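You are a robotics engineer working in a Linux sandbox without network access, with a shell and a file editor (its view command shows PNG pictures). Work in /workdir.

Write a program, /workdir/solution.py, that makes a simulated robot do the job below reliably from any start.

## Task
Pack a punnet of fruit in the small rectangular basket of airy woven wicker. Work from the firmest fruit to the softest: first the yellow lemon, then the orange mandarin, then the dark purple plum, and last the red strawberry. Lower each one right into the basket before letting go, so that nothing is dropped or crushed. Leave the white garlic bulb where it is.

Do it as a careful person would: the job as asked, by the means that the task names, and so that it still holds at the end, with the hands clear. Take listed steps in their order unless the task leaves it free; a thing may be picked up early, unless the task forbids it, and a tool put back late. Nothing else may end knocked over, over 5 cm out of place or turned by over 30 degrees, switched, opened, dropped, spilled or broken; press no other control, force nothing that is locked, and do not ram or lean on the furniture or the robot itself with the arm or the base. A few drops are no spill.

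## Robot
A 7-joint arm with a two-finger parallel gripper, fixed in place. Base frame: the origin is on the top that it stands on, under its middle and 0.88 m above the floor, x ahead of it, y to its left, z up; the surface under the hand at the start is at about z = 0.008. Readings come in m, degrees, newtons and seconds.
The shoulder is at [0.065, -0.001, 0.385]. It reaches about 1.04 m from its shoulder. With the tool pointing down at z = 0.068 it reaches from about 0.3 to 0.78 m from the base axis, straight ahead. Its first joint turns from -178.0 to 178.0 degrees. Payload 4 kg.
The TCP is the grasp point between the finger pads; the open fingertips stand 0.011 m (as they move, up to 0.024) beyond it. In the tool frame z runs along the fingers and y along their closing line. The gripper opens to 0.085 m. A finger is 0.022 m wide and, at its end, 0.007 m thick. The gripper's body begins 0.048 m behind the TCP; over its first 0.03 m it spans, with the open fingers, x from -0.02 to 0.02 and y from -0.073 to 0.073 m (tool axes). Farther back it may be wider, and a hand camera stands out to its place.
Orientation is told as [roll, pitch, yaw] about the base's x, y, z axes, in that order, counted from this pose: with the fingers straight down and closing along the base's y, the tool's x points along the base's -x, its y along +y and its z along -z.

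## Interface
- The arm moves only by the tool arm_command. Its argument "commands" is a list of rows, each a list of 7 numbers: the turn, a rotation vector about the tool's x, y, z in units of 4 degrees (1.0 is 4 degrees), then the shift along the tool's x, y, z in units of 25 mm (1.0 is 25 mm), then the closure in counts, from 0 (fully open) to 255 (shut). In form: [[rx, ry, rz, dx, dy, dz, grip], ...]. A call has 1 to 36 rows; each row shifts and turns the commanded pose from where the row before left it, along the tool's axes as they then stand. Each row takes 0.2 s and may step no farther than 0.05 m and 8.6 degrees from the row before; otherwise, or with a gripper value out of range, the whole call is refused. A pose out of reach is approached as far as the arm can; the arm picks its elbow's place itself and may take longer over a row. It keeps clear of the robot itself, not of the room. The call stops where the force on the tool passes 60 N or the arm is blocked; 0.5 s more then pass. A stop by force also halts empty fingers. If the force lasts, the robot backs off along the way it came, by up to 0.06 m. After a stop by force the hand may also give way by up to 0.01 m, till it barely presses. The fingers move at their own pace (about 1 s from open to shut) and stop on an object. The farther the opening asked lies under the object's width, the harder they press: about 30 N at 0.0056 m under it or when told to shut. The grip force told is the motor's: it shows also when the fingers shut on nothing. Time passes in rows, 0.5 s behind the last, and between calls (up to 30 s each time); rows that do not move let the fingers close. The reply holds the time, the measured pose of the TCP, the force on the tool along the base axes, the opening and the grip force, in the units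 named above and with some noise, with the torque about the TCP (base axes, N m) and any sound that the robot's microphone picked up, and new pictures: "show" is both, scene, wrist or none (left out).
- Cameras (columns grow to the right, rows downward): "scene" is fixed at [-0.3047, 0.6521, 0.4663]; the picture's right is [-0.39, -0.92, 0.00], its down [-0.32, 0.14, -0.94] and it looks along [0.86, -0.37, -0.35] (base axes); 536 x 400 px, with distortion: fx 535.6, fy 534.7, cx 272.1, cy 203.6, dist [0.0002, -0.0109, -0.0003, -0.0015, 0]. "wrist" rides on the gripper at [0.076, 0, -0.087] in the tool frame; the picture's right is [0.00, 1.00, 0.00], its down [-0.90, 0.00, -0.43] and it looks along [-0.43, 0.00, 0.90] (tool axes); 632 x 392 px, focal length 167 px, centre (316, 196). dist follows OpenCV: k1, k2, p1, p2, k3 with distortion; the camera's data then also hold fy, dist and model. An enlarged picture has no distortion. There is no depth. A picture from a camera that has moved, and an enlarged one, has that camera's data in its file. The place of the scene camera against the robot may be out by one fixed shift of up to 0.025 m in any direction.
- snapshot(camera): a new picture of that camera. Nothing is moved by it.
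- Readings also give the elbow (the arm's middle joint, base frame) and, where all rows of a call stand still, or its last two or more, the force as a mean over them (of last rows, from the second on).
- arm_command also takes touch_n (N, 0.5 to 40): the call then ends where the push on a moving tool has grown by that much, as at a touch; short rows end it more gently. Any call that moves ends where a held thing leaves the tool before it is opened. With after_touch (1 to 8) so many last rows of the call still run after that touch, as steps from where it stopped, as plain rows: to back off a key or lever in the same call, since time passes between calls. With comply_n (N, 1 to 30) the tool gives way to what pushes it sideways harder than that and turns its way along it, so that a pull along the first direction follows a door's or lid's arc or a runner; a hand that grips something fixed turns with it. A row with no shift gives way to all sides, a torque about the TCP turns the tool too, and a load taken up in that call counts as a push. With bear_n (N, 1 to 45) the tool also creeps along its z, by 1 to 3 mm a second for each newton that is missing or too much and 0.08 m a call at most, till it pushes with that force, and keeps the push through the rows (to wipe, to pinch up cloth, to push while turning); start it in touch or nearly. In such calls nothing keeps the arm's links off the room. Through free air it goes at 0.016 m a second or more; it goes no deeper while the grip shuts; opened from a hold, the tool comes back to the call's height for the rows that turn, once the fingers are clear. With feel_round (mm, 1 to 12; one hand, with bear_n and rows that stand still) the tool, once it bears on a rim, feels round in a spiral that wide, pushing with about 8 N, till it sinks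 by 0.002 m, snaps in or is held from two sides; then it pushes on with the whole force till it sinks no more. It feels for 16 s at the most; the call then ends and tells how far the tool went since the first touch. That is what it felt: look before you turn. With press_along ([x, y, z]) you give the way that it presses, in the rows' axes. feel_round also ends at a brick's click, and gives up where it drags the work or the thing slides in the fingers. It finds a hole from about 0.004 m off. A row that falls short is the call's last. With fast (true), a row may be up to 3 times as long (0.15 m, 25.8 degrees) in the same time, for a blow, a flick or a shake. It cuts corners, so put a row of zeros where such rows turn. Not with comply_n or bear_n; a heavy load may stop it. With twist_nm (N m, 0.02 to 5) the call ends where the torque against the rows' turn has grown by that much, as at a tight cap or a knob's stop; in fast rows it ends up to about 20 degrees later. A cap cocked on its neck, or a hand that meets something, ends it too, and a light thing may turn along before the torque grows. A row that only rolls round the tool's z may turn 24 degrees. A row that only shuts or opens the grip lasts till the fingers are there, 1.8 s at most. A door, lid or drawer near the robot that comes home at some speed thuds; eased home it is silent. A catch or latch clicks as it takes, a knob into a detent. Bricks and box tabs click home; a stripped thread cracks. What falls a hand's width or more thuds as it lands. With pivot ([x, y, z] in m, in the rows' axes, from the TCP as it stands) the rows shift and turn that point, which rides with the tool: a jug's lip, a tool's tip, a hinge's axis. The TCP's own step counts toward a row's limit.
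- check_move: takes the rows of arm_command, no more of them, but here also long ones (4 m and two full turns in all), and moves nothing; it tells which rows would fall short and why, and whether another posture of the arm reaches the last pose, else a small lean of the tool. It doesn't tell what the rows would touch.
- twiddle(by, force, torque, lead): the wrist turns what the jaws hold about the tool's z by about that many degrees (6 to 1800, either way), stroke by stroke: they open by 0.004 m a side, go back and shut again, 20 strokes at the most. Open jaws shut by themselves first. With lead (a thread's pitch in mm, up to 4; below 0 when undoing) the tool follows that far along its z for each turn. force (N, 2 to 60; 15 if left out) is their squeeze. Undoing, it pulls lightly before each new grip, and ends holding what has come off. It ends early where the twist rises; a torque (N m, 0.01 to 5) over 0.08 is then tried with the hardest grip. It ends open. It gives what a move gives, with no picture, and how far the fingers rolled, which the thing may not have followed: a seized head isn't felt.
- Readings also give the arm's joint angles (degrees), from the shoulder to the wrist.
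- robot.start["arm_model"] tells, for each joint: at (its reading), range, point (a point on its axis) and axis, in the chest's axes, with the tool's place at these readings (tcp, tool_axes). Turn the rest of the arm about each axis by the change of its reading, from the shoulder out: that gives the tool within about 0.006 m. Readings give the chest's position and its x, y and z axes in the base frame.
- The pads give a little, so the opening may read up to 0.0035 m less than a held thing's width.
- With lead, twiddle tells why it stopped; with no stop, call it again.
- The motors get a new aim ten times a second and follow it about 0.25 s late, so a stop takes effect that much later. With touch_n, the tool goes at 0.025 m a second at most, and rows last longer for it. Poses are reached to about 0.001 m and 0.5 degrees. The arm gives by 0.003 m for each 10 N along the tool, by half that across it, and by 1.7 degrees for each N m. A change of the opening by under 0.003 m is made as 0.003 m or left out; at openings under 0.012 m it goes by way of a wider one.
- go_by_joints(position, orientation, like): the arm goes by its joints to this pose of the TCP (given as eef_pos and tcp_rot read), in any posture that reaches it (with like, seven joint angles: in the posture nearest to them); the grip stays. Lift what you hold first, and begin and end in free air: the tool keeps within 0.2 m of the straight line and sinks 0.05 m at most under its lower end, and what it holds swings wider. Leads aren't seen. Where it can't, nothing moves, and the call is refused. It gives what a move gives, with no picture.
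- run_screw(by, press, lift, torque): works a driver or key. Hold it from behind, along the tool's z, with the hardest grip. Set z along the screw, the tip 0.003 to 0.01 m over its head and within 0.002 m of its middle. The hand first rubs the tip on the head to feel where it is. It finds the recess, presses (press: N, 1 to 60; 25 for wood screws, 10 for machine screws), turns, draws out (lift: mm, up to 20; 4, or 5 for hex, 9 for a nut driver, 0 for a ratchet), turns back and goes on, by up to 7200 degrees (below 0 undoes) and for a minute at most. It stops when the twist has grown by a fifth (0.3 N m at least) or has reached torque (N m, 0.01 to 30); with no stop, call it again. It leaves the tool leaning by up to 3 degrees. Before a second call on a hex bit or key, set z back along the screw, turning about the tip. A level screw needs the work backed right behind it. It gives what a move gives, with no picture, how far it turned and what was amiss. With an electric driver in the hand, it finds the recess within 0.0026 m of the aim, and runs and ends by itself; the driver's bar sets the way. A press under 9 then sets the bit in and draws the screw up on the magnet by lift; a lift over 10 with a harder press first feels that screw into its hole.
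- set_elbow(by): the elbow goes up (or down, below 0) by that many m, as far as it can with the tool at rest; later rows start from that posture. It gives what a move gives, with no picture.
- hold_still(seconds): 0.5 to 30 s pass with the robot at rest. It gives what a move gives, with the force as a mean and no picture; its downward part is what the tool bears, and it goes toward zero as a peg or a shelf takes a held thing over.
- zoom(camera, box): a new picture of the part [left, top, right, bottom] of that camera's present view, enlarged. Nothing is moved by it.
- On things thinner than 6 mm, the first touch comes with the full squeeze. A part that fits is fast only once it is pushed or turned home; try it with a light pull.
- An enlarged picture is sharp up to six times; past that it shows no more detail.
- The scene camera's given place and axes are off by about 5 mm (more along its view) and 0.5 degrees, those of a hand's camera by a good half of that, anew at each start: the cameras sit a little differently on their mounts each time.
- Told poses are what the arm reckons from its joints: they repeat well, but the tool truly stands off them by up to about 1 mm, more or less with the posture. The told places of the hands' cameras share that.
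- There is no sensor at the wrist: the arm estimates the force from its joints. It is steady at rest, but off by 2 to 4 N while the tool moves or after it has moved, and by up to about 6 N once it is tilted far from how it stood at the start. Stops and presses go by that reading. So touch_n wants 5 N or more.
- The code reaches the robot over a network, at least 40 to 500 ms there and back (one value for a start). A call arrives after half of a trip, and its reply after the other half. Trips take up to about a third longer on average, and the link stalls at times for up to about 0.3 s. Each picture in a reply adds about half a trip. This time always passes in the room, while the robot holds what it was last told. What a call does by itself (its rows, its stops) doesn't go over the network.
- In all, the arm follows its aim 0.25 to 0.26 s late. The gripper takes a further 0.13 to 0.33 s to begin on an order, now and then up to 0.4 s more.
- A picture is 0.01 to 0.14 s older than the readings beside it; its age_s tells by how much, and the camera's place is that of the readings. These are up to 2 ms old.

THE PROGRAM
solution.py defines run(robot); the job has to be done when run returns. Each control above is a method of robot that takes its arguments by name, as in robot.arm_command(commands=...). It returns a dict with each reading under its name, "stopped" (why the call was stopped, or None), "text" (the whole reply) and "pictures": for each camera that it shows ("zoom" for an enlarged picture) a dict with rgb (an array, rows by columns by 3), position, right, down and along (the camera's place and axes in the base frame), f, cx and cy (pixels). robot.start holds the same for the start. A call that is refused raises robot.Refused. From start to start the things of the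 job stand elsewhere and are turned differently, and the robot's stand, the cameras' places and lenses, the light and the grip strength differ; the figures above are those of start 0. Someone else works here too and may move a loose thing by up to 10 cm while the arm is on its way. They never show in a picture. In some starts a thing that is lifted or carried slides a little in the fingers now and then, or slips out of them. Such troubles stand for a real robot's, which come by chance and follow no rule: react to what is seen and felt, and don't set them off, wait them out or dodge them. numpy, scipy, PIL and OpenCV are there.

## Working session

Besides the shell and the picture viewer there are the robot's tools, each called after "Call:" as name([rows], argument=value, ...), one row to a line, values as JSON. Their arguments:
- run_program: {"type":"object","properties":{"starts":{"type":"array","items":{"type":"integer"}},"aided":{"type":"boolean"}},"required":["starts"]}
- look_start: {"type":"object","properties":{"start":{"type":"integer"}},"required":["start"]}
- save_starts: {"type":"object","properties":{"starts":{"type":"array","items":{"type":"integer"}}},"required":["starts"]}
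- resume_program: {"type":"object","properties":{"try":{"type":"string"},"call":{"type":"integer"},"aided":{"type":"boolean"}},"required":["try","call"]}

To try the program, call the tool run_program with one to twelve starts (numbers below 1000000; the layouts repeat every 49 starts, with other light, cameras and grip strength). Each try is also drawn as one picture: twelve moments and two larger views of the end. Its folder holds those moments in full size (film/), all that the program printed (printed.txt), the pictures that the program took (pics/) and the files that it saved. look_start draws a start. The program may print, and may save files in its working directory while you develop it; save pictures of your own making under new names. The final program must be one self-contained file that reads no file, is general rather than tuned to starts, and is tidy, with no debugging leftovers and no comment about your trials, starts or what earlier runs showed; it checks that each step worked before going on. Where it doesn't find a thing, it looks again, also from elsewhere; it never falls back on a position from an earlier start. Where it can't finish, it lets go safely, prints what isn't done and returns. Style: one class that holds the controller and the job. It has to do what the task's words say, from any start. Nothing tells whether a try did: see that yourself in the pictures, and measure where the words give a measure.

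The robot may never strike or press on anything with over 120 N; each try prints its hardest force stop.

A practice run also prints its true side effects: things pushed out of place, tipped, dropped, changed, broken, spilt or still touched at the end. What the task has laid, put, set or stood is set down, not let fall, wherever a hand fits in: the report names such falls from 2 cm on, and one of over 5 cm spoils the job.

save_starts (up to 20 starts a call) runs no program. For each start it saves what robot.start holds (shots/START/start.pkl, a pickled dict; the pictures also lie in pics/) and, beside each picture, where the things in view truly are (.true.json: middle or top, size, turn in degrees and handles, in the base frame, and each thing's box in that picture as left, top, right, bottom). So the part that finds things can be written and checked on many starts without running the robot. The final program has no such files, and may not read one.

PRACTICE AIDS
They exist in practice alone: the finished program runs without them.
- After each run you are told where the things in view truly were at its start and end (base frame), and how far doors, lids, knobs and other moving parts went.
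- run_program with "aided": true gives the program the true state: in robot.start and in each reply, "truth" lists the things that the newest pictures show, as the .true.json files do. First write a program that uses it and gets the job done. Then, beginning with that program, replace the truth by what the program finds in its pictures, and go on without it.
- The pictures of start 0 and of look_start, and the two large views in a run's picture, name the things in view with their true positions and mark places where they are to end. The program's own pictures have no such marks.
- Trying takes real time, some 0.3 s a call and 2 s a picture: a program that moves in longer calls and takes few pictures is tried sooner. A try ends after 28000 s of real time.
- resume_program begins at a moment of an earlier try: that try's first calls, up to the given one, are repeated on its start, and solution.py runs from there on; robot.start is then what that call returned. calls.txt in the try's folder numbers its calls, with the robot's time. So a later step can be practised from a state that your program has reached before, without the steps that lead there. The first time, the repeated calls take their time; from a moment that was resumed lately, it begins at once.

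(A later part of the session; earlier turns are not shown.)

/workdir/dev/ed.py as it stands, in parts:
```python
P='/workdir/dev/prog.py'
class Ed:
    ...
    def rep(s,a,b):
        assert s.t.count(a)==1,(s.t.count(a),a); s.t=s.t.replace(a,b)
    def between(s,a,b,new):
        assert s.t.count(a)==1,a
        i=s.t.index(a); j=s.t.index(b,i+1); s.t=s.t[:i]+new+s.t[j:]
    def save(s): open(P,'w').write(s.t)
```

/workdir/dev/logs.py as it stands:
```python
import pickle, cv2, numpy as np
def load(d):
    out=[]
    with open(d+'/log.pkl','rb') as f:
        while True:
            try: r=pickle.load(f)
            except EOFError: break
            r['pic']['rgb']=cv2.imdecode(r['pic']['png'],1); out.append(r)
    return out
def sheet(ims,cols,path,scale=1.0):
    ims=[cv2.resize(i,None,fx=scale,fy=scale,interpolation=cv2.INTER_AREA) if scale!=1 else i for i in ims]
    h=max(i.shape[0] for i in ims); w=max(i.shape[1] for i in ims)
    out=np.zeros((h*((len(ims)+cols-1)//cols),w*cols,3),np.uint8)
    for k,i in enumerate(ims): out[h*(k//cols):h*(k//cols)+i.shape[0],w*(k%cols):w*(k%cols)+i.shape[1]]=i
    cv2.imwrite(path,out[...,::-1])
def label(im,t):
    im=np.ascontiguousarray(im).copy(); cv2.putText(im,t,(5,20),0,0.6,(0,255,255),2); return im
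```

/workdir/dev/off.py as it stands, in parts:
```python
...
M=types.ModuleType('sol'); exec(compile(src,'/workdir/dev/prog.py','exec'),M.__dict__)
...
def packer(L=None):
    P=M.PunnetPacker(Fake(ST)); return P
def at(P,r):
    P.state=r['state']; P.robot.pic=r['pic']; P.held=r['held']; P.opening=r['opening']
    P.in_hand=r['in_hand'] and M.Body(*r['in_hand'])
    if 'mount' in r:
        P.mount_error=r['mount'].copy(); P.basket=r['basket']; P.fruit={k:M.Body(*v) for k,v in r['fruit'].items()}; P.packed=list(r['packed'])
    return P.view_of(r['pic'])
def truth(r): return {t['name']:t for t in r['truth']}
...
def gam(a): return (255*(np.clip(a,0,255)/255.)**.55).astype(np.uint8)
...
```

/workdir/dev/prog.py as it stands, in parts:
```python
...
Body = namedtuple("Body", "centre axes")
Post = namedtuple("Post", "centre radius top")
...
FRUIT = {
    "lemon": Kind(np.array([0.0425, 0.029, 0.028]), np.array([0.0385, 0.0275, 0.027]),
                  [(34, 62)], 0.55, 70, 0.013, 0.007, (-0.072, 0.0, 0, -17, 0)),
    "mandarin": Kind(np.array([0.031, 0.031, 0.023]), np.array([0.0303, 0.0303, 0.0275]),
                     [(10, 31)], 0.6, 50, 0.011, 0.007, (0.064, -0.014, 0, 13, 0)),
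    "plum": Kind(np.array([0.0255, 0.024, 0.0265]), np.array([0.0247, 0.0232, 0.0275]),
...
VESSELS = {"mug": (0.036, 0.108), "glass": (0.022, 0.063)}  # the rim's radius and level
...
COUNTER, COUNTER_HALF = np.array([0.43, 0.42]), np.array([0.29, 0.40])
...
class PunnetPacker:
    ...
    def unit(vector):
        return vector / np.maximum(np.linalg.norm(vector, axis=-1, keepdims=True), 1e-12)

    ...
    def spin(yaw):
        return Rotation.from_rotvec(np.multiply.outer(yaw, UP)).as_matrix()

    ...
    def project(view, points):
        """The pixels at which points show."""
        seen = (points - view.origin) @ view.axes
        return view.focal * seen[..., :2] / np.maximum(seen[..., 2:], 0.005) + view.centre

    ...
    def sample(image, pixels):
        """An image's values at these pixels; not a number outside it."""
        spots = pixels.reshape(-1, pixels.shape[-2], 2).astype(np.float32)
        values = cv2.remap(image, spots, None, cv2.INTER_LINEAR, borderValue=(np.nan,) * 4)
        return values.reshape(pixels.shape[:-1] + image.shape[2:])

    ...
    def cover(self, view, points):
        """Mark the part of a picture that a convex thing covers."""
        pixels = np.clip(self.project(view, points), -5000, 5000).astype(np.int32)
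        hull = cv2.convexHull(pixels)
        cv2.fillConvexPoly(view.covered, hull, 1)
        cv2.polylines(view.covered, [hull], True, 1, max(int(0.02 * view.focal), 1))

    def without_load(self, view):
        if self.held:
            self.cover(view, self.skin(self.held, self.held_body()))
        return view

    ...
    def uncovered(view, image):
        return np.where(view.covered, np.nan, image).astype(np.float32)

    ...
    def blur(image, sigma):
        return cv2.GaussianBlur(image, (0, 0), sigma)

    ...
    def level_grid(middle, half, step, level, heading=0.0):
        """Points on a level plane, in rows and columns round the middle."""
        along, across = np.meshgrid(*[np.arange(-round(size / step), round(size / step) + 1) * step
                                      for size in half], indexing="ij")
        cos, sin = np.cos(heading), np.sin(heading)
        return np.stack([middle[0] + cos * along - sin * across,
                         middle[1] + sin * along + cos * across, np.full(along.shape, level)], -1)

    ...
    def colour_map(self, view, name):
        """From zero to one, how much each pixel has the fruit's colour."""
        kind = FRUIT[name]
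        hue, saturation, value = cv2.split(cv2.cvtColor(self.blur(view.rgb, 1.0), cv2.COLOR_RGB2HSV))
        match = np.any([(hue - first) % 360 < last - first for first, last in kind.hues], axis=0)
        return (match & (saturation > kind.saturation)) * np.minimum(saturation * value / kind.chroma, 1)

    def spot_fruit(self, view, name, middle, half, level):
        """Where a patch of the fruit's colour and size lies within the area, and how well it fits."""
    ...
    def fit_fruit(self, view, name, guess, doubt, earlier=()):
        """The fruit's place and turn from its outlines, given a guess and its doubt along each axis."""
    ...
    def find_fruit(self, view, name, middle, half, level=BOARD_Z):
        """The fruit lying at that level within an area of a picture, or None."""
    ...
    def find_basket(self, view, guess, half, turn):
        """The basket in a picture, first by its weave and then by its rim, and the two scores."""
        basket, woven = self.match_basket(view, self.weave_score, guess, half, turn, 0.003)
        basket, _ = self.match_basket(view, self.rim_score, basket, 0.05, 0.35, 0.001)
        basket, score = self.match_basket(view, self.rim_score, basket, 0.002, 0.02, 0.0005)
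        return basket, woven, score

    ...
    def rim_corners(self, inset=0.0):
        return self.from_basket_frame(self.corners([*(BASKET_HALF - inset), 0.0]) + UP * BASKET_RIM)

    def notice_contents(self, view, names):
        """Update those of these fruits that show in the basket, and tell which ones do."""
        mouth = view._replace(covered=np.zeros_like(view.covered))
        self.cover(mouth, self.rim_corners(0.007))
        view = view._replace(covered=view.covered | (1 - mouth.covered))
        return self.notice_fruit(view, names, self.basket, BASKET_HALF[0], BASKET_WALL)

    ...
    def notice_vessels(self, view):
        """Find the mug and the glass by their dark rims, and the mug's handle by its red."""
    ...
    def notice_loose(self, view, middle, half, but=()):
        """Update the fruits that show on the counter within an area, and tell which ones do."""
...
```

```bash
cd /workdir; sed -n 840,1230p dev/prog.py
```

```text
        view = self.photograph(guess.centre + self.corners(FRUIT[self.held].radii[0] + 0.012))
        body, _, sharpness = self.fit_fruit(view, self.held, guess, [0.005] * 3)
        return (body.centre - self.pose[:3]) @ self.axes(self.pose) if sharpness > 0.3 else None

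    def track_slide(self):
        """Allow for the fruit having slid in the fingers; returns by how much it has."""
        shown = self.see_hold()
        if shown is None:
            return 0.0
        slide = (shown - self.shown_in_hand) * [1, 0, 1]
        sight = self.unit(shown - self.tool_view.origin)  # depth along it is only half as sure
        if np.linalg.norm(slide - 0.5 * (slide @ sight) * sight) < 0.0028:
            return 0.0
        self.in_hand = Body(self.in_hand.centre + slide, self.in_hand.axes)
        self.shown_in_hand = shown
        return np.linalg.norm(slide)

    # ------------------------------------------------------------------ finding the basket

    def weave_score(self, flat, step):
        """How much of a basket round each point is mottled as wicker is; lines don't count."""
        (xx, xy), (_, yy) = (np.gradient(slope) for slope in np.gradient(self.blur(flat, 0.003 / step)))
        lesser = np.abs(np.abs(xx + yy) - np.hypot(xx - yy, 2 * xy)) / 2 * (0.003 / step) ** 2
        mottle = np.nan_to_num(np.tanh(lesser / 0.025), nan=0.3).astype(np.float32)
        return cv2.blur(mottle, tuple(int(half / step) * 2 + 1 for half in BASKET_HALF[::-1]))

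    def rim_score(self, flat, step):
        """How well a rim round each point follows long edges with a plain band outside them."""
        strengths = []
        for axis, turn in ((0, 1), (1, -1)):
            slope = np.gradient(flat, axis=axis)
            run, side = (int(half / step) * 2 + 1
                         for half in (0.015, BASKET_HALF[1 - axis] - BASKET_CORNER))
            edge = np.tanh(np.abs(cv2.blur(np.nan_to_num(slope), (run, 1)[::turn])) / (200 * step))
            edge, unseen = (cv2.blur(self.blur(part, 0.001 / step), (side, 1)[::turn])
                            for part in (edge, np.isnan(slope).astype(np.float32)))
            rim, beyond = (round((BASKET_HALF[axis] + out) / step) for out in (-0.003, 0.004))
            strengths += [np.roll(edge + 0.2 * unseen, way * rim, axis)
                          - 0.3 * np.roll(edge, way * beyond, axis) for way in (-1, 1)]
        return np.mean(np.sqrt(np.maximum(strengths, 0.02)), axis=0) ** 2

    def match_basket(self, view, judge, guess, half, turn, step):
        """The basket within half of the guess's place and turn of its heading that scores best."""
        pixel = (view.origin[2] - BASKET_RIM) / view.focal
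        light = np.log(self.blur(view.rgb.mean(2), max(0.5 * step / pixel, 0.6)) + 12)
        light = self.uncovered(view, light)
        found = []
        for heading in guess[2] + np.linspace(-turn, turn, int(turn / step / 25) * 2 + 3):
            reach = np.abs(self.spin(heading)[:2, :2]).T @ (np.ones(2) * half) + BASKET_HALF + 0.01
            grid = self.level_grid(guess, reach, step, BASKET_RIM - 0.001, heading)
            score = judge(self.sample(light, self.project(view, grid)), step)
            score[np.any(np.abs(grid[..., :2] - guess[:2]) > half, axis=-1)] = 0
            best = np.unravel_index(np.argmax(score), score.shape)
            found.append((score[best], *grid[best][:2], heading))
        score, *basket = max(found)
        return np.array(basket), score

    def find_basket(self, view, guess, half, turn):
        """The basket in a picture, first by its weave and then by its rim, and the two scores."""
        basket, woven = self.match_basket(view, self.weave_score, guess, half, turn, 0.003)
        basket, _ = self.match_basket(view, self.rim_score, basket, 0.05, 0.35, 0.001)
        basket, score = self.match_basket(view, self.rim_score, basket, 0.002, 0.02, 0.0005)
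        return basket, woven, score

    def sight_basket(self):
        """A picture of the basket from here, and its place: the old one unless another fits better."""
        box = self.corners([*(BASKET_HALF + 0.03), BASKET_RIM / 2]) + UP * BASKET_RIM / 2
        view = self.without_load(self.photograph(self.from_basket_frame(box)))
        near, near_score = self.match_basket(view, self.rim_score, self.basket, 0.003, 0.02, 0.0005)
        far, _, far_score = self.find_basket(view, self.basket, 0.11, 0.6)
        agreed = np.linalg.norm(far[:2] - near[:2]) < 0.004
        if max(near_score, far_score) < (0.24 if agreed else 0.34):
            return view, None
        return view, far if far_score > 1.15 * near_score else near

    def set_basket(self, basket):
        """Note the basket's place; what is packed in it goes along."""
        if self.basket is None:
            along, across = self.spin(basket[2]).T[:2]
            self.slot_signs = (1 if along @ [1.0, -0.5, 0.0] < 0 else -1, 1 if across[0] > 0 else -1)
        else:
            basket[2] -= np.pi * np.round((basket[2] - self.basket[2]) / np.pi)
            turn = self.spin(basket[2] - self.basket[2])
            for name in self.packed:
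                body = self.fruit[name]
                centre = turn @ (body.centre - [*self.basket[:2], 0.0]) + [*basket[:2], 0.0]
                self.fruit[name] = Body(centre, turn @ body.axes)
        self.basket = basket

    def rim_corners(self, inset=0.0):
        return self.from_basket_frame(self.corners([*(BASKET_HALF - inset), 0.0]) + UP * BASKET_RIM)

    def notice_contents(self, view, names):
        """Update those of these fruits that show in the basket, and tell which ones do."""
        mouth = view._replace(covered=np.zeros_like(view.covered))
        self.cover(mouth, self.rim_corners(0.007))
        view = view._replace(covered=view.covered | (1 - mouth.covered))
        return self.notice_fruit(view, names, self.basket, BASKET_HALF[0], BASKET_WALL)

    # ------------------------------------------------------------------ surveying the counter

    def notice_vessels(self, view):
        """Find the mug and the glass by their dark rims, and the mug's handle by its red."""
        self.cover(view, self.rim_corners())
        for name, (radius, top) in VESSELS.items():
            grid = self.level_grid(COUNTER, COUNTER_HALF, 0.001, top)
            pixels = self.project(view, grid)
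            flat = self.sample(self.uncovered(view, np.log(view.rgb.min(2) + 12)), pixels)
            flat = np.nan_to_num(flat, nan=np.nanmedian(flat))
            line = np.tanh(cv2.morphologyEx(flat, cv2.MORPH_BLACKHAT, np.ones((9, 9))) / 0.5)
            ring = np.abs(np.hypot(*np.mgrid[-50:51, -50:51]) - 1000 * radius + 1.5) < 1.5
            score = cv2.filter2D(line, -1, ring.astype(np.float32) / ring.sum())
            centre = grid[np.unravel_index(np.argmax(score), score.shape)][:2]
            if score.max() < 0.48:
                continue
            self.posts[name] = Post(centre, radius + 0.003, top + 0.002)
            offsets = grid[..., :2] - centre
            red = self.sample(self.colour_map(view, "strawberry"), pixels) > 0.5
            handle = red & (np.abs(np.linalg.norm(offsets, axis=-1) - radius - 0.018) < 0.012)
            if name == "mug" and handle.sum() > 30:
                way = self.unit(np.median(offsets[handle], axis=0))
                self.posts["handle"] = Post(centre + (radius + 0.018) * way, 0.019, top)

    def notice_loose(self, view, middle, half, but=()):
        """Update the fruits that show on the counter within an area, and tell which ones do."""
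        self.cover(view, self.rim_corners())
        ring = self.spin(np.arange(12) * np.pi / 6)[..., 0]
        for post in self.posts.values():
            self.cover(view, np.vstack([post.radius * ring + [*post.centre, level]
                                        for level in (BOARD_Z, post.top)]))
        names = [name for name in FRUIT if name not in (*self.packed, self.held, *but)]
        return self.notice_fruit(view, names, middle, half)

    def survey(self, wanted):
        """Look over the counter, from place after place till the basket and these fruits are seen."""
        missing = {"basket", *wanted}
        for shift in SURVEY_SHIFTS:
            self.travel(SURVEY + [*shift, 0.0, 0.0, 0.0])
            counter = self.corners([*COUNTER_HALF + [0.0, 0.08], 0.0]) + [*COUNTER - [0.0, 0.08], 0.03]
            view = self.without_load(self.photograph(counter))
            basket, woven, rim = self.find_basket(view, np.r_[COUNTER, 0], COUNTER_HALF, np.pi / 2)
            if "basket" in missing and woven > 0.41 and rim > 0.18:
                self.set_basket(basket)
                missing.remove("basket")
            if self.basket is None:
                continue
            unheld = [name for name in FRUIT if name != self.held]
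            inside = self.notice_contents(view, unheld) if self.taken_from is not None else []
            if not any(shift):
                self.notice_vessels(view)
            missing -= {*inside, *self.notice_loose(view, COUNTER, COUNTER_HALF, inside)}
            if not missing:
                break
        return missing

    # ------------------------------------------------------------------ the job

    def prepare(self):
        """Take the working posture, and calibrate the camera against the bright counter."""
        self.take_posture()
        self.set_opening(MAX_OPENING)
        for shift in SURVEY_SHIFTS:
            self.arrive(self.raised(SURVEY + [*shift, 0.0, 0.0, 0.0], 0.24))
            if self.calibrate():
                return

    def roll_clear(self, name):
        """Roll a hemmed-in fruit towards free space, under the shut fingertips."""
        body = self.fruit.pop(name)
        headings = np.arange(16) * np.pi / 8
        ways = self.spin(headings)[..., 0]
        ends = (body.centre + 0.025 * ways)[:, None]
        best = np.argmax(np.min([self.basket_clearance(ends, self.inside_basket(body.centre)),
                                 self.room_clearance(ends), self.fruit_clearance(ends, name)], axis=0))
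        height = self.half_height(name, body.axes) + self.tip_reach(0.0) - 0.006
        on_top = body.centre - 0.25 * FRUIT[name].radii[1] * ways[best] + height * UP
        poses = np.array([[*on_top, 0.0, 0.0, headings[best] + turn] for turn in (0.0, np.pi)])
        room = self.room_clearance(self.placed_points(poses, self.hand_points(0.0))) - self.strain(poses)
        if room.max() > 0.005:
            pose = poses[np.argmax(room)]
            self.set_opening(0.003)
            self.travel(self.raised(pose, self.travel_height()))
            self.feel_down(pose, 0.003)
            self.follow(self.way_to(self.pose + [*0.04 * ways[best], 0.0, 0.0, 0.0], 0.004))

    def hover(self, name, pitch):
        """Go over a fruit, with the fingers set for it; returns the pose to take it from."""
        grasp, clear, opening = self.plan_grasp(name, pitch)
        if clear < -0.006:
            self.roll_clear(name)
            raise RuntimeError(f"the {name} lay hemmed in")
        self.opening = min(opening, MAX_OPENING)
        self.travel(self.raised(grasp, self.hover_height(name)))
        return grasp

    def aim(self, name, outlines):
        """Find a fruit from over it, following it if it was moved; returns the pose to take it from."""
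        # The plum stands on its end and would roll away if it were set down tilted.
        pitch = self.release_pitch(name) if name == "plum" else 0.0
        grasp = self.hover(name, pitch)
        expected = self.fruit[name].centre
        if self.inside_basket(expected):
            return grasp
        self.notice_loose(self.photograph(), expected, 0.13)
        if np.linalg.norm(self.fruit[name].centre - expected) > 0.02:
            grasp = self.hover(name, pitch)
        for _ in range(3):
            self.look_at_fruit(name, outlines)
            before, grasp = grasp, self.hover(name, pitch)
            if abs(self.wrap(grasp[5] - before[5])) < 0.3:
                break
        return grasp

    def reach_round(self, name, grasp, outlines):
        """Bring the fingers down round a fruit, looking anew on the way unless the basket hides it."""
        kind = FRUIT[name]
        for back in (kind.radii[2] + kind.depth + 0.012, 0.0, 0.0, 0.0):
            if back:
                self.arrive(self.backed(grasp, back))
            elif not self.feel_down(grasp, 0.005):
                raise RuntimeError(f"the fingers met something beside the {name}")
            centre = self.fruit[name].centre
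            if not self.inside_basket(centre) and self.look_at_fruit(name, outlines) > 0.008:
                raise RuntimeError(f"the {name} has moved")
            grasp = grasp + np.r_[self.fruit[name].centre - centre, 0.0, 0.0, 0.0]
            if not back and np.linalg.norm(self.off_by(grasp)[:3]) < 0.0025:
                return

    def close_on(self, name, outlines):
        """Grip the fruit between the fingers gently, and note how it sits there."""
        body, axes = self.fruit[name], self.axes(self.pose)
        width = self.width_along(name, body, axes[:, 1])
        if not self.squeeze(name, self.measured_width(name, outlines[-1]) if outlines else width):
            self.set_opening(self.opening + 0.018)
            raise RuntimeError(f"the fingers closed beside the {name}")
        del self.fruit[name]
        self.held, self.taken_from = name, self.pose
        self.in_hand = Body((body.centre - self.pose[:3]) @ axes * [1, 0, 1], axes.T @ body.axes)
        shown = None if self.inside_basket(body.centre) else self.see_hold()
        self.shown_in_hand = self.in_hand.centre if shown is None else shown

    def pick(self, name):
        """Take a fruit and lift it; a way of taking it that fails is avoided next time."""
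        outlines = []
        try:
            self.reach_round(name, self.aim(name, outlines), outlines)
            self.close_on(name, outlines)
        except RuntimeError:
            self.failed_grasps.append(self.pose)
            raise
        self.failed_grasps, self.retakes = [], 0
        self.withdraw(0.015)

    def view_basket(self, names, turn=np.pi / 2):
        """Go over the basket, following it if it was moved; tells which of these fruits lie in it."""
        for _ in range(5):
            self.keep_elbow_out()
            self.travel(self.plan_basket_view(turn))
            view, basket = self.sight_basket()
            if basket is None:
                self.survey([])
                continue
            moved = np.linalg.norm(basket[:2] - self.basket[:2])
            self.set_basket(basket)
            if moved < 0.008:
                return self.notice_contents(view, names)
        raise RuntimeError("the basket was not found at rest")

    def shows_in_basket(self, name):
        """Look into the basket for a fruit, across it and then along it."""
        return any(name in self.view_basket(self.packed + [name], turn) for turn in (np.pi / 2, 0.0))

    def hover_over_slot(self):
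        """Take the held fruit over its place in the basket; returns the pose that sets it down."""
        release, _ = self.plan_release(self.held, self.in_hand, self.state["grip_width"], self.pose[5])
        self.arrive(self.raised(release, self.travel_height()))
        return release

    def place(self):
        """Lower the held fruit onto the basket's floor and let go."""
        name = self.held
        self.view_basket(self.packed)
        self.track_slide()
        release = self.hover_over_slot()
        _, basket = self.sight_basket()
        if basket is None or np.linalg.norm(basket[:2] - self.basket[:2]) > 0.005:
            raise RuntimeError("the basket has moved")
        if self.track_slide():
            release = self.hover_over_slot()

        if self.feel_down(self.backed(release, 0.012), 0.005):
            self.feel_down(self.backed(self.pose, -self.gap_below()), 0.002)
        if self.gap_below() > (0.015 if self.blocked_descents < 2 else 0.04):
            self.blocked_descents += 1
            raise RuntimeError(f"the {name} met something on its way down")
        self.let_go()

    def held_body(self):
        axes = self.axes(self.pose)
        return Body(self.pose[:3] + axes @ self.in_hand.centre, axes @ self.in_hand.axes)

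    def gap_below(self, ground=BASKET_WALL):
        """How far the hand can go along the fingers till the fruit or a fingertip is down."""
        body = self.held_body()
        tips = self.placed_points(self.pose[None], self.hand_points(self.opening))[0, :, 2].min()
        lowest = min(body.centre[2] - self.half_height(self.held, body.axes), tips - 0.001)
        return (lowest - ground) / -self.axes(self.pose)[2, 2]

    def let_go(self):
        self.fruit[self.held] = self.held_body()
        opening, self.held = self.state["grip_width"] + RELEASE_GAP, None
        self.set_opening(opening)
        if self.state["grasp_force"] > 1.0:
            self.set_opening(opening + 0.004)
        self.follow(self.way_to(self.backed(self.pose, 0.03), 0.008))
        self.withdraw()

    def withdraw(self, step=0.02):
        """Draw the hand back along the fingers till it is above everything."""
        if self.pose[2] < self.travel_height() - 0.003:
            self.glide(self.way_to(self.raised(self.pose, self.travel_height()), step))

    def put_back(self):
        """Set the held fruit down where it was taken from."""
        self.travel(self.raised(self.taken_from, self.travel_height()))
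        self.feel_down(self.backed(self.pose, -self.gap_below(BOARD_Z)), 0.004)
        self.let_go()

    def locate(self, name):
        """Find a fruit that has got away: from where the hand is, or else from high up."""
        view = self.photograph()
        inside = self.notice_contents(view, self.packed + [name])
        if name not in inside + self.notice_loose(view, self.pose, 0.2, inside):
            self.survey([name])
        if name not in self.fruit or self.inside_basket(self.fruit[name].centre):
            self.shows_in_basket(name)
        if name not in self.fruit:
            raise LookupError(f"the {name} is nowhere to be seen")

    def pack(self, name):
        """Get one fruit into the basket, starting afresh after each setback."""
        self.failed_grasps, self.blocked_descents, self.retakes, self.bumps = [], 0, 0, 0
        for _ in range(12):
            if self.bumps > 2:
                break
            try:
                self.withdraw()
                if not self.held:
                    if name not in self.fruit:
                        self.locate(name)
                    # One that fell into the basket is taken up again and set down properly.
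                    if self.retakes > 0 or not self.inside_basket(self.fruit[name].centre):
                        self.retakes -= 1
                        self.pick(name)
                if self.held:
                    self.place()
                if not self.shows_in_basket(name) and name in self.survey([name]):
                    print(f"{name}: it was last seen in the basket, but is hidden now")
                if self.inside_basket(self.fruit[name].centre):
                    self.packed.append(name)
                    return
            except (RuntimeError, self.robot.Refused) as setback:
                print(f"{name}: {setback}")
        raise RuntimeError(f"the {name} could not be packed")

    def stand_clear(self):
        self.withdraw()
        if self.held:
            self.put_back()
        self.travel(np.r_[SURVEY[:2], 0.2, 0.0, 0.0, self.pose[5]])

    def run(self):
        troubles = (RuntimeError, LookupError, self.robot.Refused)
        try:
            self.prepare()
            if "basket" in self.survey(FRUIT):
                raise LookupError("the basket is nowhere to be seen")
            for name in FRUIT:
                self.pack(name)
        except troubles as trouble:
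            print(f"Stopped: {trouble}")
        try:
            self.stand_clear()
        except troubles as trouble:
            print(f"The hand is not clear: {trouble}")
        left = [name for name in FRUIT if name not in self.packed]
        print(f"Not packed: {', '.join(left)}" if left else "All four fruits are in the basket.")


def run(robot):
    PunnetPacker(robot).run()
```

```bash
cd /workdir; cat dev/off.py; echo ------; cat dev/y12.py; echo ------; cat dev/y14.py; echo -----; cat dev/ed.py; echo ----; cat dev/build.py; echo ----; cat dev/probe.py; echo ----; cat dev/fault.py; cat dev/faults.json; ls runs | tail -60
```

```text
import sys,glob,pickle,types,time; sys.path.insert(0,'/workdir/dev')
from logs import *
src=open('/workdir/dev/prog.py').read()
M=types.ModuleType('sol'); exec(compile(src,'/workdir/dev/prog.py','exec'),M.__dict__)
dirs=sorted(glob.glob('/workdir/runs/022_*')+glob.glob('/workdir/runs/011_*')+['/workdir/runs/009_start0'])
class Fake:
    Refused=ValueError
    def __init__(s,start): s.start=start
    def zoom(s,**k): return {'pictures':{'zoom':s.pic}}
    def snapshot(s,**k): return {'pictures':{'wrist':s.pic}}
ST=pickle.load(open('/workdir/shots/0/start.pkl','rb'))
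def packer(L=None):
    P=M.PunnetPacker(Fake(ST)); return P
def at(P,r):
    P.state=r['state']; P.robot.pic=r['pic']; P.held=r['held']; P.opening=r['opening']
    P.in_hand=r['in_hand'] and M.Body(*r['in_hand'])
    if 'mount' in r:
        P.mount_error=r['mount'].copy(); P.basket=r['basket']; P.fruit={k:M.Body(*v) for k,v in r['fruit'].items()}; P.packed=list(r['packed'])
    return P.view_of(r['pic'])
def truth(r): return {t['name']:t for t in r['truth']}
def yaw(b): return np.degrees(np.arctan2(b.axes[1,0],b.axes[0,0]))
def w90(a): return (a+90)%180-90
def gam(a): return (255*(np.clip(a,0,255)/255.)**.55).astype(np.uint8)
np.set_printoptions(suppress=True,linewidth=200,precision=1)
------
from off import *
from multiprocessing import Pool
def job(d):
    L=load(d); P=packer(); out=[]; first=True
    for r in L:
        if r['tag'] not in ('survey','aim','pick','locate'): continue
        v=P.without_load(at(P,r)); T=truth(r)
        if r['tag']=='survey':
            b,w,s=P.find_basket(v,np.r_[M.COUNTER,0],M.COUNTER_HALF,np.pi/2)
            if P.basket is None: P.basket=b
            if first: P.notice_vessels(v); first=False
            if len(P.posts)<3: out.append(('posts',list(P.posts)))
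            seen=P.notice_loose(v,M.COUNTER,M.COUNTER_HALF)
        else: seen=P.notice_loose(v,P.pose,0.2)
        for n in seen:
            if T and (n not in T or np.linalg.norm(P.fruit[n].centre-T[n]['centre'])>0.015): out.append((r['tag'],n,(P.fruit[n].centre*1000).round().tolist(),n in T and T[n]['centre']))
        if r is [q for q in L if q['tag']=='survey'][0] and len(seen)<4: out.append(('first survey saw',seen))
    return d[-12:],out
with Pool(2) as p:
    for d,o in p.imap(job,sorted(glob.glob('/workdir/runs/02[3-9]_*')+glob.glob('/workdir/runs/03*'))):
        if o: print(d,o[:4])
------
from off import *
np.set_printoptions(precision=3)
S=[];H=[]
for d in sorted(glob.glob('/workdir/runs/02[3-9]_*')):
    L=load(d); P=packer(); r=[q for q in L if q['tag']=='survey'][0]; view=at(P,r); row=[]
    for name,(radius,top) in M.VESSELS.items():
        grid=P.level_grid(M.COUNTER,M.COUNTER_HALF,0.001,top); pixels=P.project(view,grid)
        true={'mug':[0.609,0.409],'glass':[0.62,0.5]}[name]; near=np.linalg.norm(grid[...,:2]-true,axis=-1)<0.012
        for chan in (view.rgb.min(2),view.rgb.max(2),view.rgb.mean(2)):
            flat=P.sample(P.uncovered(view,np.log(chan+12)),pixels); flat=np.nan_to_num(flat,nan=np.nanmedian(flat))
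            line=np.tanh(cv2.morphologyEx(flat,cv2.MORPH_BLACKHAT,np.ones((9,9)))/0.5)
            ring=np.abs(np.hypot(*np.mgrid[-50:51,-50:51])-1000*radius+1.5)<1.5
            score=cv2.filter2D(line,-1,ring.astype(np.float32)/ring.sum())
            far=(np.linalg.norm(grid[...,:2]-[0.609,0.409],axis=-1)>0.06)&(np.linalg.norm(grid[...,:2]-[0.62,0.5],axis=-1)>0.03)&(grid[...,1]>0.28)
            row+=[score[near].max(),score[far].max(),score[near].max()-score[far].max()]
        if name=='mug':
            hue,sat,val=cv2.split(cv2.cvtColor(view.rgb,cv2.COLOR_RGB2HSV))
            off=grid[...,:2]-true; zone=np.abs(np.linalg.norm(off,axis=-1)-radius-0.018)<0.012
            red=P.sample(np.log(view.rgb[...,0]+12)-np.log(view.rgb[...,1]+12),pixels)
            a=np.degrees(np.arctan2(off[...,1],off[...,0])); h=zone&(np.abs(a+62)<14)
            H.append([(red[h]>t).sum() for t in (.25,.4)]+[(red[zone&~h]>t).sum() for t in (.25,.4)])
    S.append(row)
S=np.array(S); print('min',S.min(0).reshape(2,3,3)); print('max',S.max(0).reshape(2,3,3)); H=np.array(H); print(H.min(0),H.max(0))
-----
P='/workdir/dev/prog.py'
class Ed:
    def __init__(s): s.t=open(P).read()
    def rep(s,a,b):
        assert s.t.count(a)==1,(s.t.count(a),a); s.t=s.t.replace(a,b)
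    def between(s,a,b,new):
        assert s.t.count(a)==1,a
        i=s.t.index(a); j=s.t.index(b,i+1); s.t=s.t[:i]+new+s.t[j:]
    def save(s): open(P,'w').write(s.t)
----
import sys
s=open('/workdir/dev/prog.py').read()
for extra in sys.argv[1:]: s+='\n\n'+open(extra).read()
open('/workdir/solution.py','w').write(s)
----
import pickle as _pk
class _Probe(PunnetPacker):
    """Development only: logs pictures and compares estimates with the truth when it is given."""
    truth = {}
    def view_of(self, picture):
        import sys
        if hasattr(self, "tool_view"):
            self.truth = {t["name"]: t for t in self.robot.last.get("truth", [])}
            p = dict(picture); p["png"] = cv2.imencode(".png", p.pop("rgb"))[1]
            with open("log.pkl", "ab") as f:
                _pk.dump(dict(tag=sys._getframe(2).f_code.co_name, pic=p, truth=list(self.truth.values()), pose=self.pose, held=self.held, in_hand=self.in_hand and tuple(self.in_hand), opening=self.opening,
                              mount=self.mount_error.copy(), basket=self.basket, fruit={k: tuple(v) for k, v in self.fruit.items()}, packed=list(self.packed),
                              state={k: v for k, v in self.state.items() if k not in ("pictures", "text", "truth")}), f)
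        return super().view_of(picture)
    def note(self, *a):
        with open("trace.txt", "a") as f: print("   ##", *a, file=f)
    def err(self, name, centre):
        t = self.truth.get(name)
        return None if t is None else ((centre - t["centre"][:len(centre)]) * 1000).round(1).tolist()
    def calibrate(self):
        r = super().calibrate(); self.note("cal", r, (self.mount_error * 1000).round(1)); return r
    def survey(self, wanted):
        r = super().survey(wanted); self.note("survey", r, self.basket, self.posts, {n: self.err(n, b.centre) for n, b in self.fruit.items()}); return r
    def look_at_fruit(self, name, outlines):
        r = super().look_at_fruit(name, outlines); b = self.fruit[name]; t = self.truth.get(name)
        self.note("look", name, round(1000 * r, 1), self.err(name, b.centre), t and round((np.degrees(np.arctan2(b.axes[1, 0], b.axes[0, 0])) - t["yaw"] + 90) % 180 - 90)); return r
    def squeeze(self, name, width):
        r = super().squeeze(name, width); self.note("squeeze", name, round(1000 * width, 1), self.state["grip_width"], self.state["grasp_force"]); return r
    def track_slide(self):
        r = super().track_slide(); self.note("hold", self.held, round(1000 * r, 1), self.err(self.held, self.held_body().centre), self.state["grasp_force"])
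        if r: print("slid", self.held, round(1000 * r, 1), self.err(self.held, self.held_body().centre))
        return r
    def view_basket(self, names, *a):
        r = super().view_basket(names, *a); self.note("basket", self.err("condiment basket", self.basket[:2]), {n: self.err(n, self.fruit[n].centre) if n in r else "UNSEEN" for n in names})
        if len(r) < len(names): print("unseen", set(names) - set(r), self.held)
        return r
    def plan_release(self, name, in_hand, *a):
        r = super().plan_release(name, in_hand, *a); self.note("room", name, round(1000 * r[1], 1), "tilt", round(np.degrees(np.arccos(min(1, (self.axes(r[0]) @ in_hand.axes)[2, 2])))))
        if r[1] < 0.002: print("tight", name, round(1000 * r[1], 1))
        return r

class _Traced:
    def __init__(self, robot):
        self._robot, self.start, self.Refused, self._n = robot, robot.start, robot.Refused, 0
    def __getattr__(self, name):
        def call(**o):
            self._n += 1
            s = self.last = getattr(self._robot, name)(**o)
            rows = o.get("commands")
            arg = {k: v for k, v in o.items() if k != "commands"}
            with open("trace.txt", "a") as f:
                if "eef_pos" in s:
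                    extra = [l for l in s["text"].split("\n") if not l.startswith(("time", "eef", "tcp", "force", "wrist_t", "grip_w", "grasp_f", "joint", "elbow", "chest"))]
                    print(self._n, s["time"], name[:4], (len(rows), rows[-1][6]) if rows else "", arg, s["eef_pos"], s["tcp_rot"], "j7", s["joint angles"][6], "F", s["force"], "w", s["grip_width"], s["grasp_force"], extra, file=f)
                else:
                    print(self._n, name, arg, file=f)
            return s
        return call

def run(robot):
    _Probe(_Traced(robot)).run()
----
class _Faulty(_Probe):
    """Development only: injects drops and wrong beliefs."""
    def __init__(self, robot):
        super().__init__(robot)
        import json, pickle
        plans = json.load(open("/workdir/dev/faults.json")); t = {t["name"]: t for t in robot.start["truth"]}["lemon"]["centre"]
        self.faults = min(plans, key=lambda p: np.hypot(p[0] - t[0], p[1] - t[1]))[2]
        print("faults", self.faults); self.phase = None; self.rng = np.random.default_rng(int(abs(robot.start["eef_pos"][0]) * 1e4))
    def command(self, rows, **o):
        import sys
        f, names = sys._getframe(), []
        while f: names.append(f.f_code.co_name); f = f.f_back
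        want = self.faults.get(self.held)
        phase = ("lift" if "pick" in names else "carry" if "view_basket" in names else "slot" if "hover_over_slot" in names else "down" if "feel_down" in names else None)
        if want and want[0] == phase:
            del self.faults[self.held]
            k = max(1, int(len(rows) * want[1]))
            self.robot.arm_command(commands=np.asarray(rows[:k], float).tolist(), **o)
            self.robot.arm_command(commands=[[0] * 6 + [max(self.counts() - 45, 0)]])
            self.robot.hold_still(seconds=0.5)
            self.state = dict(self.robot.arm_command(commands=[[0] * 6 + [self.counts()]]), stopped="the held thing left the tool")
            self.note("DROP", self.held, phase); self.rest(); self.confirm_hold(); self.state["stopped"] = "left"
            return
        super().command(rows, **o)
    def place(self):
        want = self.faults.get(self.held)
        if want and want[0] == "basket":
            del self.faults[self.held]; self.set_basket(self.basket + want[1]); self.note("BASKET")
        if want and want[0] == "slide":
            del self.faults[self.held]; d = np.array(want[1]); self.in_hand = Body(self.in_hand.centre - d, self.in_hand.axes); self.shown_in_hand = self.shown_in_hand - d
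        super().place()
    def pick(self, name):
        want = self.faults.get(name)
        if want and want[0] == "moved":
            del self.faults[name]; b = self.fruit[name]; self.fruit[name] = Body(b.centre + want[1], b.axes)
        super().pick(name)

def run(robot):
    _Faulty(_Traced(robot)).run()
[[0.4, 0.445, {"lemon": ["carry", 1.0], "mandarin": ["carry", 0.75], "plum": ["carry", 1.0], "strawberry": ["carry", 0.75]}], [0.249, 0.421, {"lemon": ["slot", 1.0], "plum": ["slot", 1.0], "strawberry": ["carry", 0.95]}], [0.41, 0.353, {"lemon": ["down", 0.3], "plum": ["down", 0.3], "strawberry": ["slot", 1.0]}], [0.459, 0.482, {"mandarin": ["slot", 1.0], "strawberry": ["down", 0.4]}]]022_start2
022_start4
022_start6
022_start7
022_start9
023_start49
023_start62
024_start50
024_start51
024_start52
024_start53
024_start55
024_start56
024_start58
024_start59
024_start60
024_start63
024_start64
024_start65
025_start100
025_start101
025_start102
025_start103
025_start54
025_start57
025_start61
025_start66
025_start67
025_start68
025_start98
025_start99
026_start1000
026_start2009
026_start3001
026_start4030
026_start5010
026_start6035
026_start66
026_start68
026_start7020
026_start8001
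027_start147
027_start148
027_start149
027_start150
027_start151
027_start159
028_start152
028_start153
028_start154
028_start155
028_start160
028_start162
029_start153
029_start154
029_start160
029_start162
030_start153
030_start160
030_start162
```

```bash
cd /workdir; cp dev/prog.py dev/prog_v5.py; cat > dev/e8.py <<'EOF'
import sys; sys.path.insert(0,'/workdir/dev')
from ed import Ed
e=Ed()
e.between('    def notice_vessels(self, view):','    def notice_loose(', '''    def notice_vessels(self, view):
        """Find the mug and the glass by their dark rims, and the mug's handle by its red."""
        self.cover(view, self.rim_corners())
        light = self.uncovered(view, np.log(view.rgb.mean(2) + 12))
        redness = self.uncovered(view, np.log((view.rgb[..., 0] + 12) / (view.rgb[..., 1] + 12)))
        for name, (radius, top) in VESSELS.items():
            grid = self.level_grid(COUNTER, COUNTER_HALF, 0.001, top)
            pixels = self.project(view, grid)
            flat = self.sample(light, pixels)
            flat = np.nan_to_num(flat, nan=np.nanmedian(flat))
            line = np.tanh(cv2.morphologyEx(flat, cv2.MORPH_BLACKHAT, np.ones((9, 9))) / 0.5)
            ring = np.abs(np.hypot(*np.mgrid[-50:51, -50:51]) - 1000 * radius + 1.5) < 1.5
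            score = cv2.filter2D(line, -1, ring.astype(np.float32) / ring.sum())
            centre = grid[np.unravel_index(np.argmax(score), score.shape)][:2]
            if score.max() < 0.37:
                continue
            self.posts[name] = Post(centre, radius + 0.003, top + 0.002)
            offsets = grid[..., :2] - centre
            beside = np.abs(np.linalg.norm(offsets, axis=-1) - radius - 0.018) < 0.012
            handle = beside & (self.sample(redness, pixels) > 0.4)
            if name == "mug" and handle.sum() > 30:
                way = self.unit(np.median(offsets[handle], axis=0))
                self.posts["handle"] = Post(centre + (radius + 0.018) * way, 0.019, top)

''')
e.save()
EOF
python3 dev/e8.py
cat > dev/y15.py <<'EOF'
from off import *
from multiprocessing import Pool
np.set_printoptions(precision=3)
def job(d):
    L=load(d); P=packer(); r=[q for q in L if q['tag']=='survey'][0]; v=at(P,r); P.basket=None
    b,w,s=P.find_basket(v,np.r_[M.COUNTER,0],M.COUNTER_HALF,np.pi/2); P.basket=b
    P.notice_vessels(v)
    return d[-12:],{k:p.centre for k,p in P.posts.items()}
with Pool(2) as p:
    R=p.map(job,sorted(glob.glob('/workdir/runs/02[3-9]_*')))
for k in ('mug','glass','handle'):
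    C=np.array([o[k] for d,o in R if k in o]); m=np.median(C,0)
    print(k,len(C),len(R),m,np.abs(C-m).max(0),[ (d,o[k]) for d,o in R if k in o and np.linalg.norm(o[k]-m)>0.008],[d for d,o in R if k not in o])
EOF
cd dev; time python3 y15.py
```

```text
mug 52 52 [0.61  0.409] [0.005 0.003] [] []
glass 52 52 [0.619 0.499] [0.019 0.095] [('/024_start50', array([0.601, 0.408])), ('025_start102', array([0.6  , 0.407])), ('/025_start57', array([0.6  , 0.408])), ('/025_start66', array([0.601, 0.406])), ('/025_start67', array([0.603, 0.404])), ('/026_start66', array([0.601, 0.406])), ('027_start149', array([0.603, 0.407])), ('029_start154', array([0.6  , 0.406]))] []
handle 52 52 [0.632 0.36 ] [0.004 0.004] [] []
real	0m28.191s
user	0m51.477s
sys	0m1.003s
```

```bash
cd /workdir; cat > dev/e9.py <<'EOF'
import sys; sys.path.insert(0,'/workdir/dev')
from ed import Ed
e=Ed()
e.rep('''            score = cv2.filter2D(line, -1, ring.astype(np.float32) / ring.sum())
''','''            score = cv2.filter2D(line, -1, ring.astype(np.float32) / ring.sum())
            for post in self.posts.values():
                score[np.linalg.norm(grid[..., :2] - post.centre, axis=-1) < post.radius + radius] = 0
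''')
e.rep('''        self.cover(view, self.rim_corners())
        light = self.uncovered''','''        self.posts = {}
        self.cover(view, self.rim_corners())
        light = self.uncovered''')
e.save()
EOF
python3 dev/e9.py; cd dev; time python3 y15.py
```

```text
mug 52 52 [0.61  0.409] [0.005 0.003] [] []
glass 52 52 [0.619 0.499] [0.101 0.289] [('025_start102', array([0.72, 0.21]))] []
handle 52 52 [0.632 0.36 ] [0.004 0.004] [] []
real	0m28.797s
user	0m52.540s
sys	0m0.982s
```

```bash
cd /workdir; cat > dev/e10.py <<'EOF'
import sys; sys.path.insert(0,'/workdir/dev')
from ed import Ed
e=Ed()
e.between('    def notice_vessels(self, view):','    def notice_loose(', '''    def notice_vessels(self, view):
        """Find the mug and the glass by their dark rims, and the mug's handle by its red."""
        self.cover(view, self.rim_corners())
        light = self.uncovered(view, np.log(view.rgb.mean(2) + 12))
        redness = self.uncovered(view, np.log((view.rgb[..., 0] + 12) / (view.rgb[..., 1] + 12)))
        found = {}
        for name, (radius, top) in VESSELS.items():
            grid = self.level_grid(COUNTER, COUNTER_HALF - radius, 0.001, top)
            pixels = self.project(view, grid)
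            flat = self.sample(light, pixels)
            flat = np.nan_to_num(flat, nan=np.nanmedian(flat))
            line = np.tanh(cv2.morphologyEx(flat, cv2.MORPH_BLACKHAT, np.ones((9, 9))) / 0.5)
            ring = np.abs(np.hypot(*np.mgrid[-50:51, -50:51]) - 1000 * radius + 1.5) < 1.5
            score = cv2.filter2D(line, -1, ring.astype(np.float32) / ring.sum())
            for post in found.values():
                score[np.linalg.norm(grid[..., :2] - post.centre, axis=-1) < post.radius + radius] = 0
            if score.max() < 0.37:
                continue
            centre = grid[np.unravel_index(np.argmax(score), score.shape)][:2]
            found[name] = Post(centre, radius + 0.003, top + 0.002)
            offsets = grid[..., :2] - centre
            beside = np.abs(np.linalg.norm(offsets, axis=-1) - radius - 0.018) < 0.012
            handle = beside & (self.sample(redness, pixels) > 0.4)
            if name == "mug" and handle.sum() > 30:
                way = self.unit(np.median(offsets[handle], axis=0))
                found["handle"] = Post(centre + (radius + 0.018) * way, 0.019, top)
        self.posts.update(found)

''')
e.save()
EOF
python3 dev/e10.py; cd dev; time python3 y15.py
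```

```text
mug 52 52 [0.61  0.409] [0.005 0.003] [] []
glass 52 52 [0.619 0.499] [0.005 0.004] [] []
handle 52 52 [0.632 0.36 ] [0.004 0.004] [] []
real	0m24.148s
user	0m44.498s
sys	0m0.636s
```

```bash
cd /workdir/dev; cat > y16.py <<'EOF'
from off import *
from multiprocessing import Pool
H={'old':[(-8,11),(60,140)],'wide':[(-8,140)],'mid':[(-8,26),(60,140)]}
K0=M.FRUIT['strawberry']
def job(d):
    L=load(d); P=packer(); out=[]; first=True; T0=None
    for r in L:
        if r['tag'] not in ('survey','aim','pick','locate','sight_basket','view_basket'): continue
        T=truth(r)
        res={}
        for h,hues in H.items():
            M.FRUIT['strawberry']=K0._replace(hues=hues)
            v=P.without_load(at(P,r))
            if r['tag']=='survey':
                if P.basket is None: P.basket=P.find_basket(v,np.r_[M.COUNTER,0],M.COUNTER_HALF,np.pi/2)[0]
                if first: P.notice_vessels(v); first=False
                seen=P.notice_loose(v,M.COUNTER,M.COUNTER_HALF)
            elif r['tag'] in ('sight_basket','view_basket'):
                if r['held']: continue
                seen=P.notice_contents(v,list(M.FRUIT))
            else: seen=P.notice_loose(v,P.pose,0.2)
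            res[h]=tuple((P.fruit['strawberry'].centre[:2]*1000).round().astype(int).tolist()) if 'strawberry' in seen else None
        if res:
            vals=list(res.values())
            same=all(v is None for v in vals) or (all(v is not None for v in vals) and np.ptp(np.array(vals),axis=0).max()<4)
            if not same: out.append((r['tag'],len(r['packed']),res,'strawberry' in T and np.round(np.array(T['strawberry']['centre'][:2])*1000).astype(int).tolist()))
    return d[-12:],out
with Pool(2) as p:
    for d,o in p.imap(job,sorted(glob.glob('/workdir/runs/02[4-9]_*')+glob.glob('/workdir/runs/03*'))):
        for x in o[:4]: print(d,x,flush=True)
EOF
time timeout 570 python3 y16.py 2>&1 | cut -c1-200 | head -70
```

```text
/024_start52 ('survey', 0, {'old': None, 'wide': (318, 406), 'mid': None}, [320, 405])
025_start102 ('survey', 0, {'old': None, 'wide': (408, 348), 'mid': (408, 348)}, [410, 348])
025_start102 ('survey', 0, {'old': None, 'wide': (408, 348), 'mid': (408, 348)}, [410, 348])
26_start5010 ('survey', 0, {'old': None, 'wide': (257, 412), 'mid': (257, 412)}, False)
26_start5010 ('pick', 0, {'old': None, 'wide': (460, 620), 'mid': (460, 620)}, False)
/026_start68 ('pick', 0, {'old': None, 'wide': (511, 504), 'mid': (511, 504)}, False)
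027_start149 ('survey', 0, {'old': None, 'wide': (305, 358), 'mid': (305, 358)}, [304, 357])
027_start150 ('survey', 0, {'old': None, 'wide': (320, 405), 'mid': None}, [320, 405])
027_start150 ('locate', 0, {'old': None, 'wide': (321, 406), 'mid': (554, 650)}, [320, 405])
027_start151 ('survey', 0, {'old': None, 'wide': (410, 348), 'mid': (410, 348)}, [410, 348])
027_start151 ('survey', 0, {'old': None, 'wide': (410, 348), 'mid': (410, 348)}, [410, 348])
028_start155 ('aim', 0, {'old': None, 'wide': (415, 653), 'mid': (415, 653)}, [535, 547])
real	9m30.013s
user	0m0.507s
sys	0m0.062s
```

```bash
cd /workdir/dev; cat > y17.py <<'EOF'
from off import *
cases=[('028_start155','aim',(415,653)),('026_start68','pick',(511,504)),('026_start5010','pick',(460,620)),('027_start150','locate',(554,650)),('025_start102','survey',(408,348)),('024_start52','survey',(318,406))]
M.FRUIT['strawberry']=M.FRUIT['strawberry']._replace(hues=[(-8,140)])
tiles=[]
for d,tag,xy in cases:
    L=load('/workdir/runs/'+d); P=packer()
    for r in L:
        if r['tag']!=tag: continue
        v=P.without_load(at(P,r)); c=np.r_[np.array(xy)/1000,0.022]
        b=P.find_fruit(v,'strawberry',c,0.01)
        if b is None: continue
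        cen,col=P.spot_fruit(v,'strawberry',c,0.01,M.BOARD_Z)
        sh=max(P.fit_fruit(v,'strawberry',M.Body(cen,P.spin(h)),M.RESTING)[2] for h in (0,1,2))
        px=P.project(v,b.centre[None])[0]; s=int(0.06*v.focal/np.linalg.norm(v.origin-c))
        im=cv2.getRectSubPix(v.rgb,(2*s,2*s),tuple(map(float,px))); im=cv2.resize(gam(im),(240,240),interpolation=cv2.INTER_CUBIC)
        cv2.circle(im,(120,120),3,(0,0,255),-1); tiles.append(im)
        print(d,tag,round(col,2),round(sh,2),px.round(),v.rgb.shape,{k:(t['centre']) for k,t in truth(r).items() if k in M.FRUIT}); break
cv2.imwrite('/workdir/pics/fp.png',np.hstack(tiles)[...,::-1])
EOF
time python3 y17.py
```

```text
028_start155 aim 0.58 0.48 [534.  16.] (392, 632, 3) {'lemon': [0.24, 0.487, 0.036], 'mandarin': [0.429, 0.673, 0.031], 'plum': [0.42, 0.488, 0.035], 'strawberry': [0.535, 0.547, 0.021]}
026_start68 pick 0.65 0.45 [274.   2.] (392, 632, 3) {}
026_start5010 pick 0.49 0.73 [249.  28.] (392, 632, 3) {}
025_start102 survey 0.46 0.93 [306. 203.] (392, 632, 3) {'lemon': [0.509, 0.359, 0.036], 'mandarin': [0.432, 0.608, 0.031], 'plum': [0.258, 0.417, 0.035], 'strawberry': [0.41, 0.348, 0.021]}
024_start52 survey 0.56 0.96 [279. 239.] (392, 632, 3) {'lemon': [0.408, 0.467, 0.036], 'mandarin': [0.578, 0.671, 0.031], 'plum': [0.291, 0.474, 0.035], 'strawberry': [0.32, 0.405, 0.021]}
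real	0m4.301s
user	0m4.303s
sys	0m0.159s
```

View /workdir/pics/fp.png

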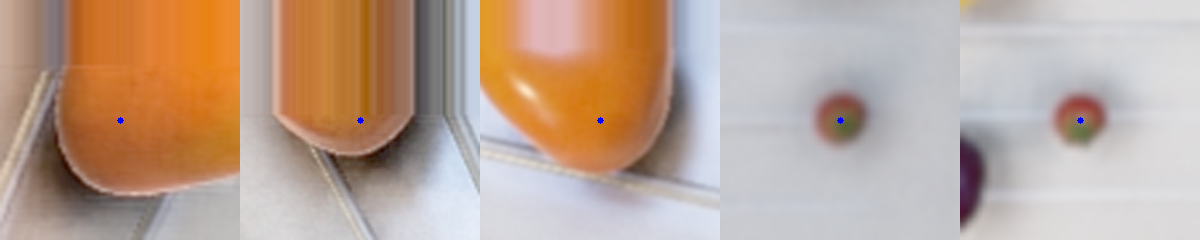

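```bash
cd /workdir/dev; cat > y18.py <<'EOF'
from off import *
from multiprocessing import Pool
np.set_printoptions(precision=2)
K0=M.FRUIT['strawberry']
def cm(P,view,mode):
    hue,sat,val=cv2.split(cv2.cvtColor(P.blur(view.rgb,1.0),cv2.COLOR_RGB2HSV))
    def m(hs): return (np.any([(hue-a)%360<b-a for a,b in hs],axis=0)&(sat>K0.saturation))*np.minimum(sat*val/K0.chroma,1)
    old=m(K0.hues).astype(np.float32); wide=m([(-8,140)]).astype(np.float32)
    if mode=='old': return old
    if mode=='wide': return wide
    if mode=='close': return cv2.morphologyEx(old,cv2.MORPH_CLOSE,np.ones((7,7)))
    if mode=='grow': return np.minimum(wide,cv2.dilate(old,np.ones((7,7))))
def scores(P,v,c):
    out=[]
    for mode in ('old','close','grow','wide'):
        P.colour_map=lambda view,name: cm(P,view,mode)
        out.append(P.spot_fruit(v,'strawberry',c,0.01,M.BOARD_Z)[1])
    return out
S=[]
for d in sorted(glob.glob('/workdir/runs/02[4578]_*')):
    L=load(d); P=packer(); r=[q for q in L if q['tag']=='survey'][0]; T=truth(r)
    if 'strawberry' not in T: continue
    S.append((scores(P,at(P,r),np.array(T['strawberry']['centre'])),d[-12:]))
for s in sorted(S)[:10]: print(np.array(s[0]),s[1])
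print(np.median([s[0] for s in S],0))
cases=[('028_start155','aim',(415,653)),('026_start68','pick',(511,504)),('026_start5010','pick',(460,620)),('027_start150','locate',(554,650))]
for d,tag,xy in cases:
    L=load('/workdir/runs/'+d); P=packer()
    print(d,np.max([scores(P,at(P,r),np.r_[np.array(xy)/1000,0.022]) for r in L if r['tag']==tag],0))
EOF
time python3 y18.py
```

```text
[0.08 0.11 0.39 0.46] 025_start102
[0.2  0.34 0.61 0.61] 027_start151
[0.23 0.23 0.5  0.54] 027_start149
[0.26 0.26 0.47 0.47] /025_start98
[0.26 0.31 0.56 0.56] /024_start52
[0.27 0.41 0.58 0.58] /024_start59
[0.27 0.34 0.57 0.57] 027_start150
[0.28 0.43 0.59 0.59] /025_start57
[0.29 0.5  0.62 0.62] 028_start154
[0.3  0.61 0.75 0.75] /024_start53
[0.4  0.61 0.68 0.68]
028_start155 [0.   0.   0.   0.58]
026_start68 [0.01 0.01 0.1  0.65]
026_start5010 [0.09 0.09 0.19 0.49]
027_start150 [0.   0.   0.   0.16]
real	0m11.105s
user	0m10.949s
sys	0m0.375s
```

```bash
cd /workdir; cat > dev/e11.py <<'EOF'
import sys; sys.path.insert(0,'/workdir/dev')
from ed import Ed
e=Ed()
e.between('    def colour_map(self, view, name):','    def spot_fruit(', '''    def colour_map(self, view, name):
        """From zero to one, how much each pixel has the fruit's colours, or their blend beside them."""
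        kind = FRUIT[name]
        hue, saturation, value = cv2.split(cv2.cvtColor(self.blur(view.rgb, 1.0), cv2.COLOR_RGB2HSV))
        vivid = (saturation > kind.saturation) * np.minimum(saturation * value / kind.chroma, 1)
        blend, *pure = [vivid * ((hue - first) % 360 < last - first)
                        for first, last in [(np.min(kind.hues), np.max(kind.hues)), *kind.hues]]
        return np.minimum(blend, cv2.dilate(sum(pure), np.ones((7, 7))))

''')
e.save()
EOF
python3 dev/e11.py; cd dev; time timeout 560 python3 y12.py 2>&1 | cut -c1-260 | head -40
```

```text
028_start160 [('locate', 'strawberry', [567.0, -75.0, 22.0], [0.377, 0.564, 0.021])]
029_start162 [('survey', 'strawberry', [422.0, 49.0, 22.0], [0.638, 0.133, 0.016])]
030_start162 [('locate', 'strawberry', [568.0, -81.0, 22.0], [0.637, 0.12, 0.017])]
real	2m31.877s
user	4m59.445s
sys	0m1.556s
```

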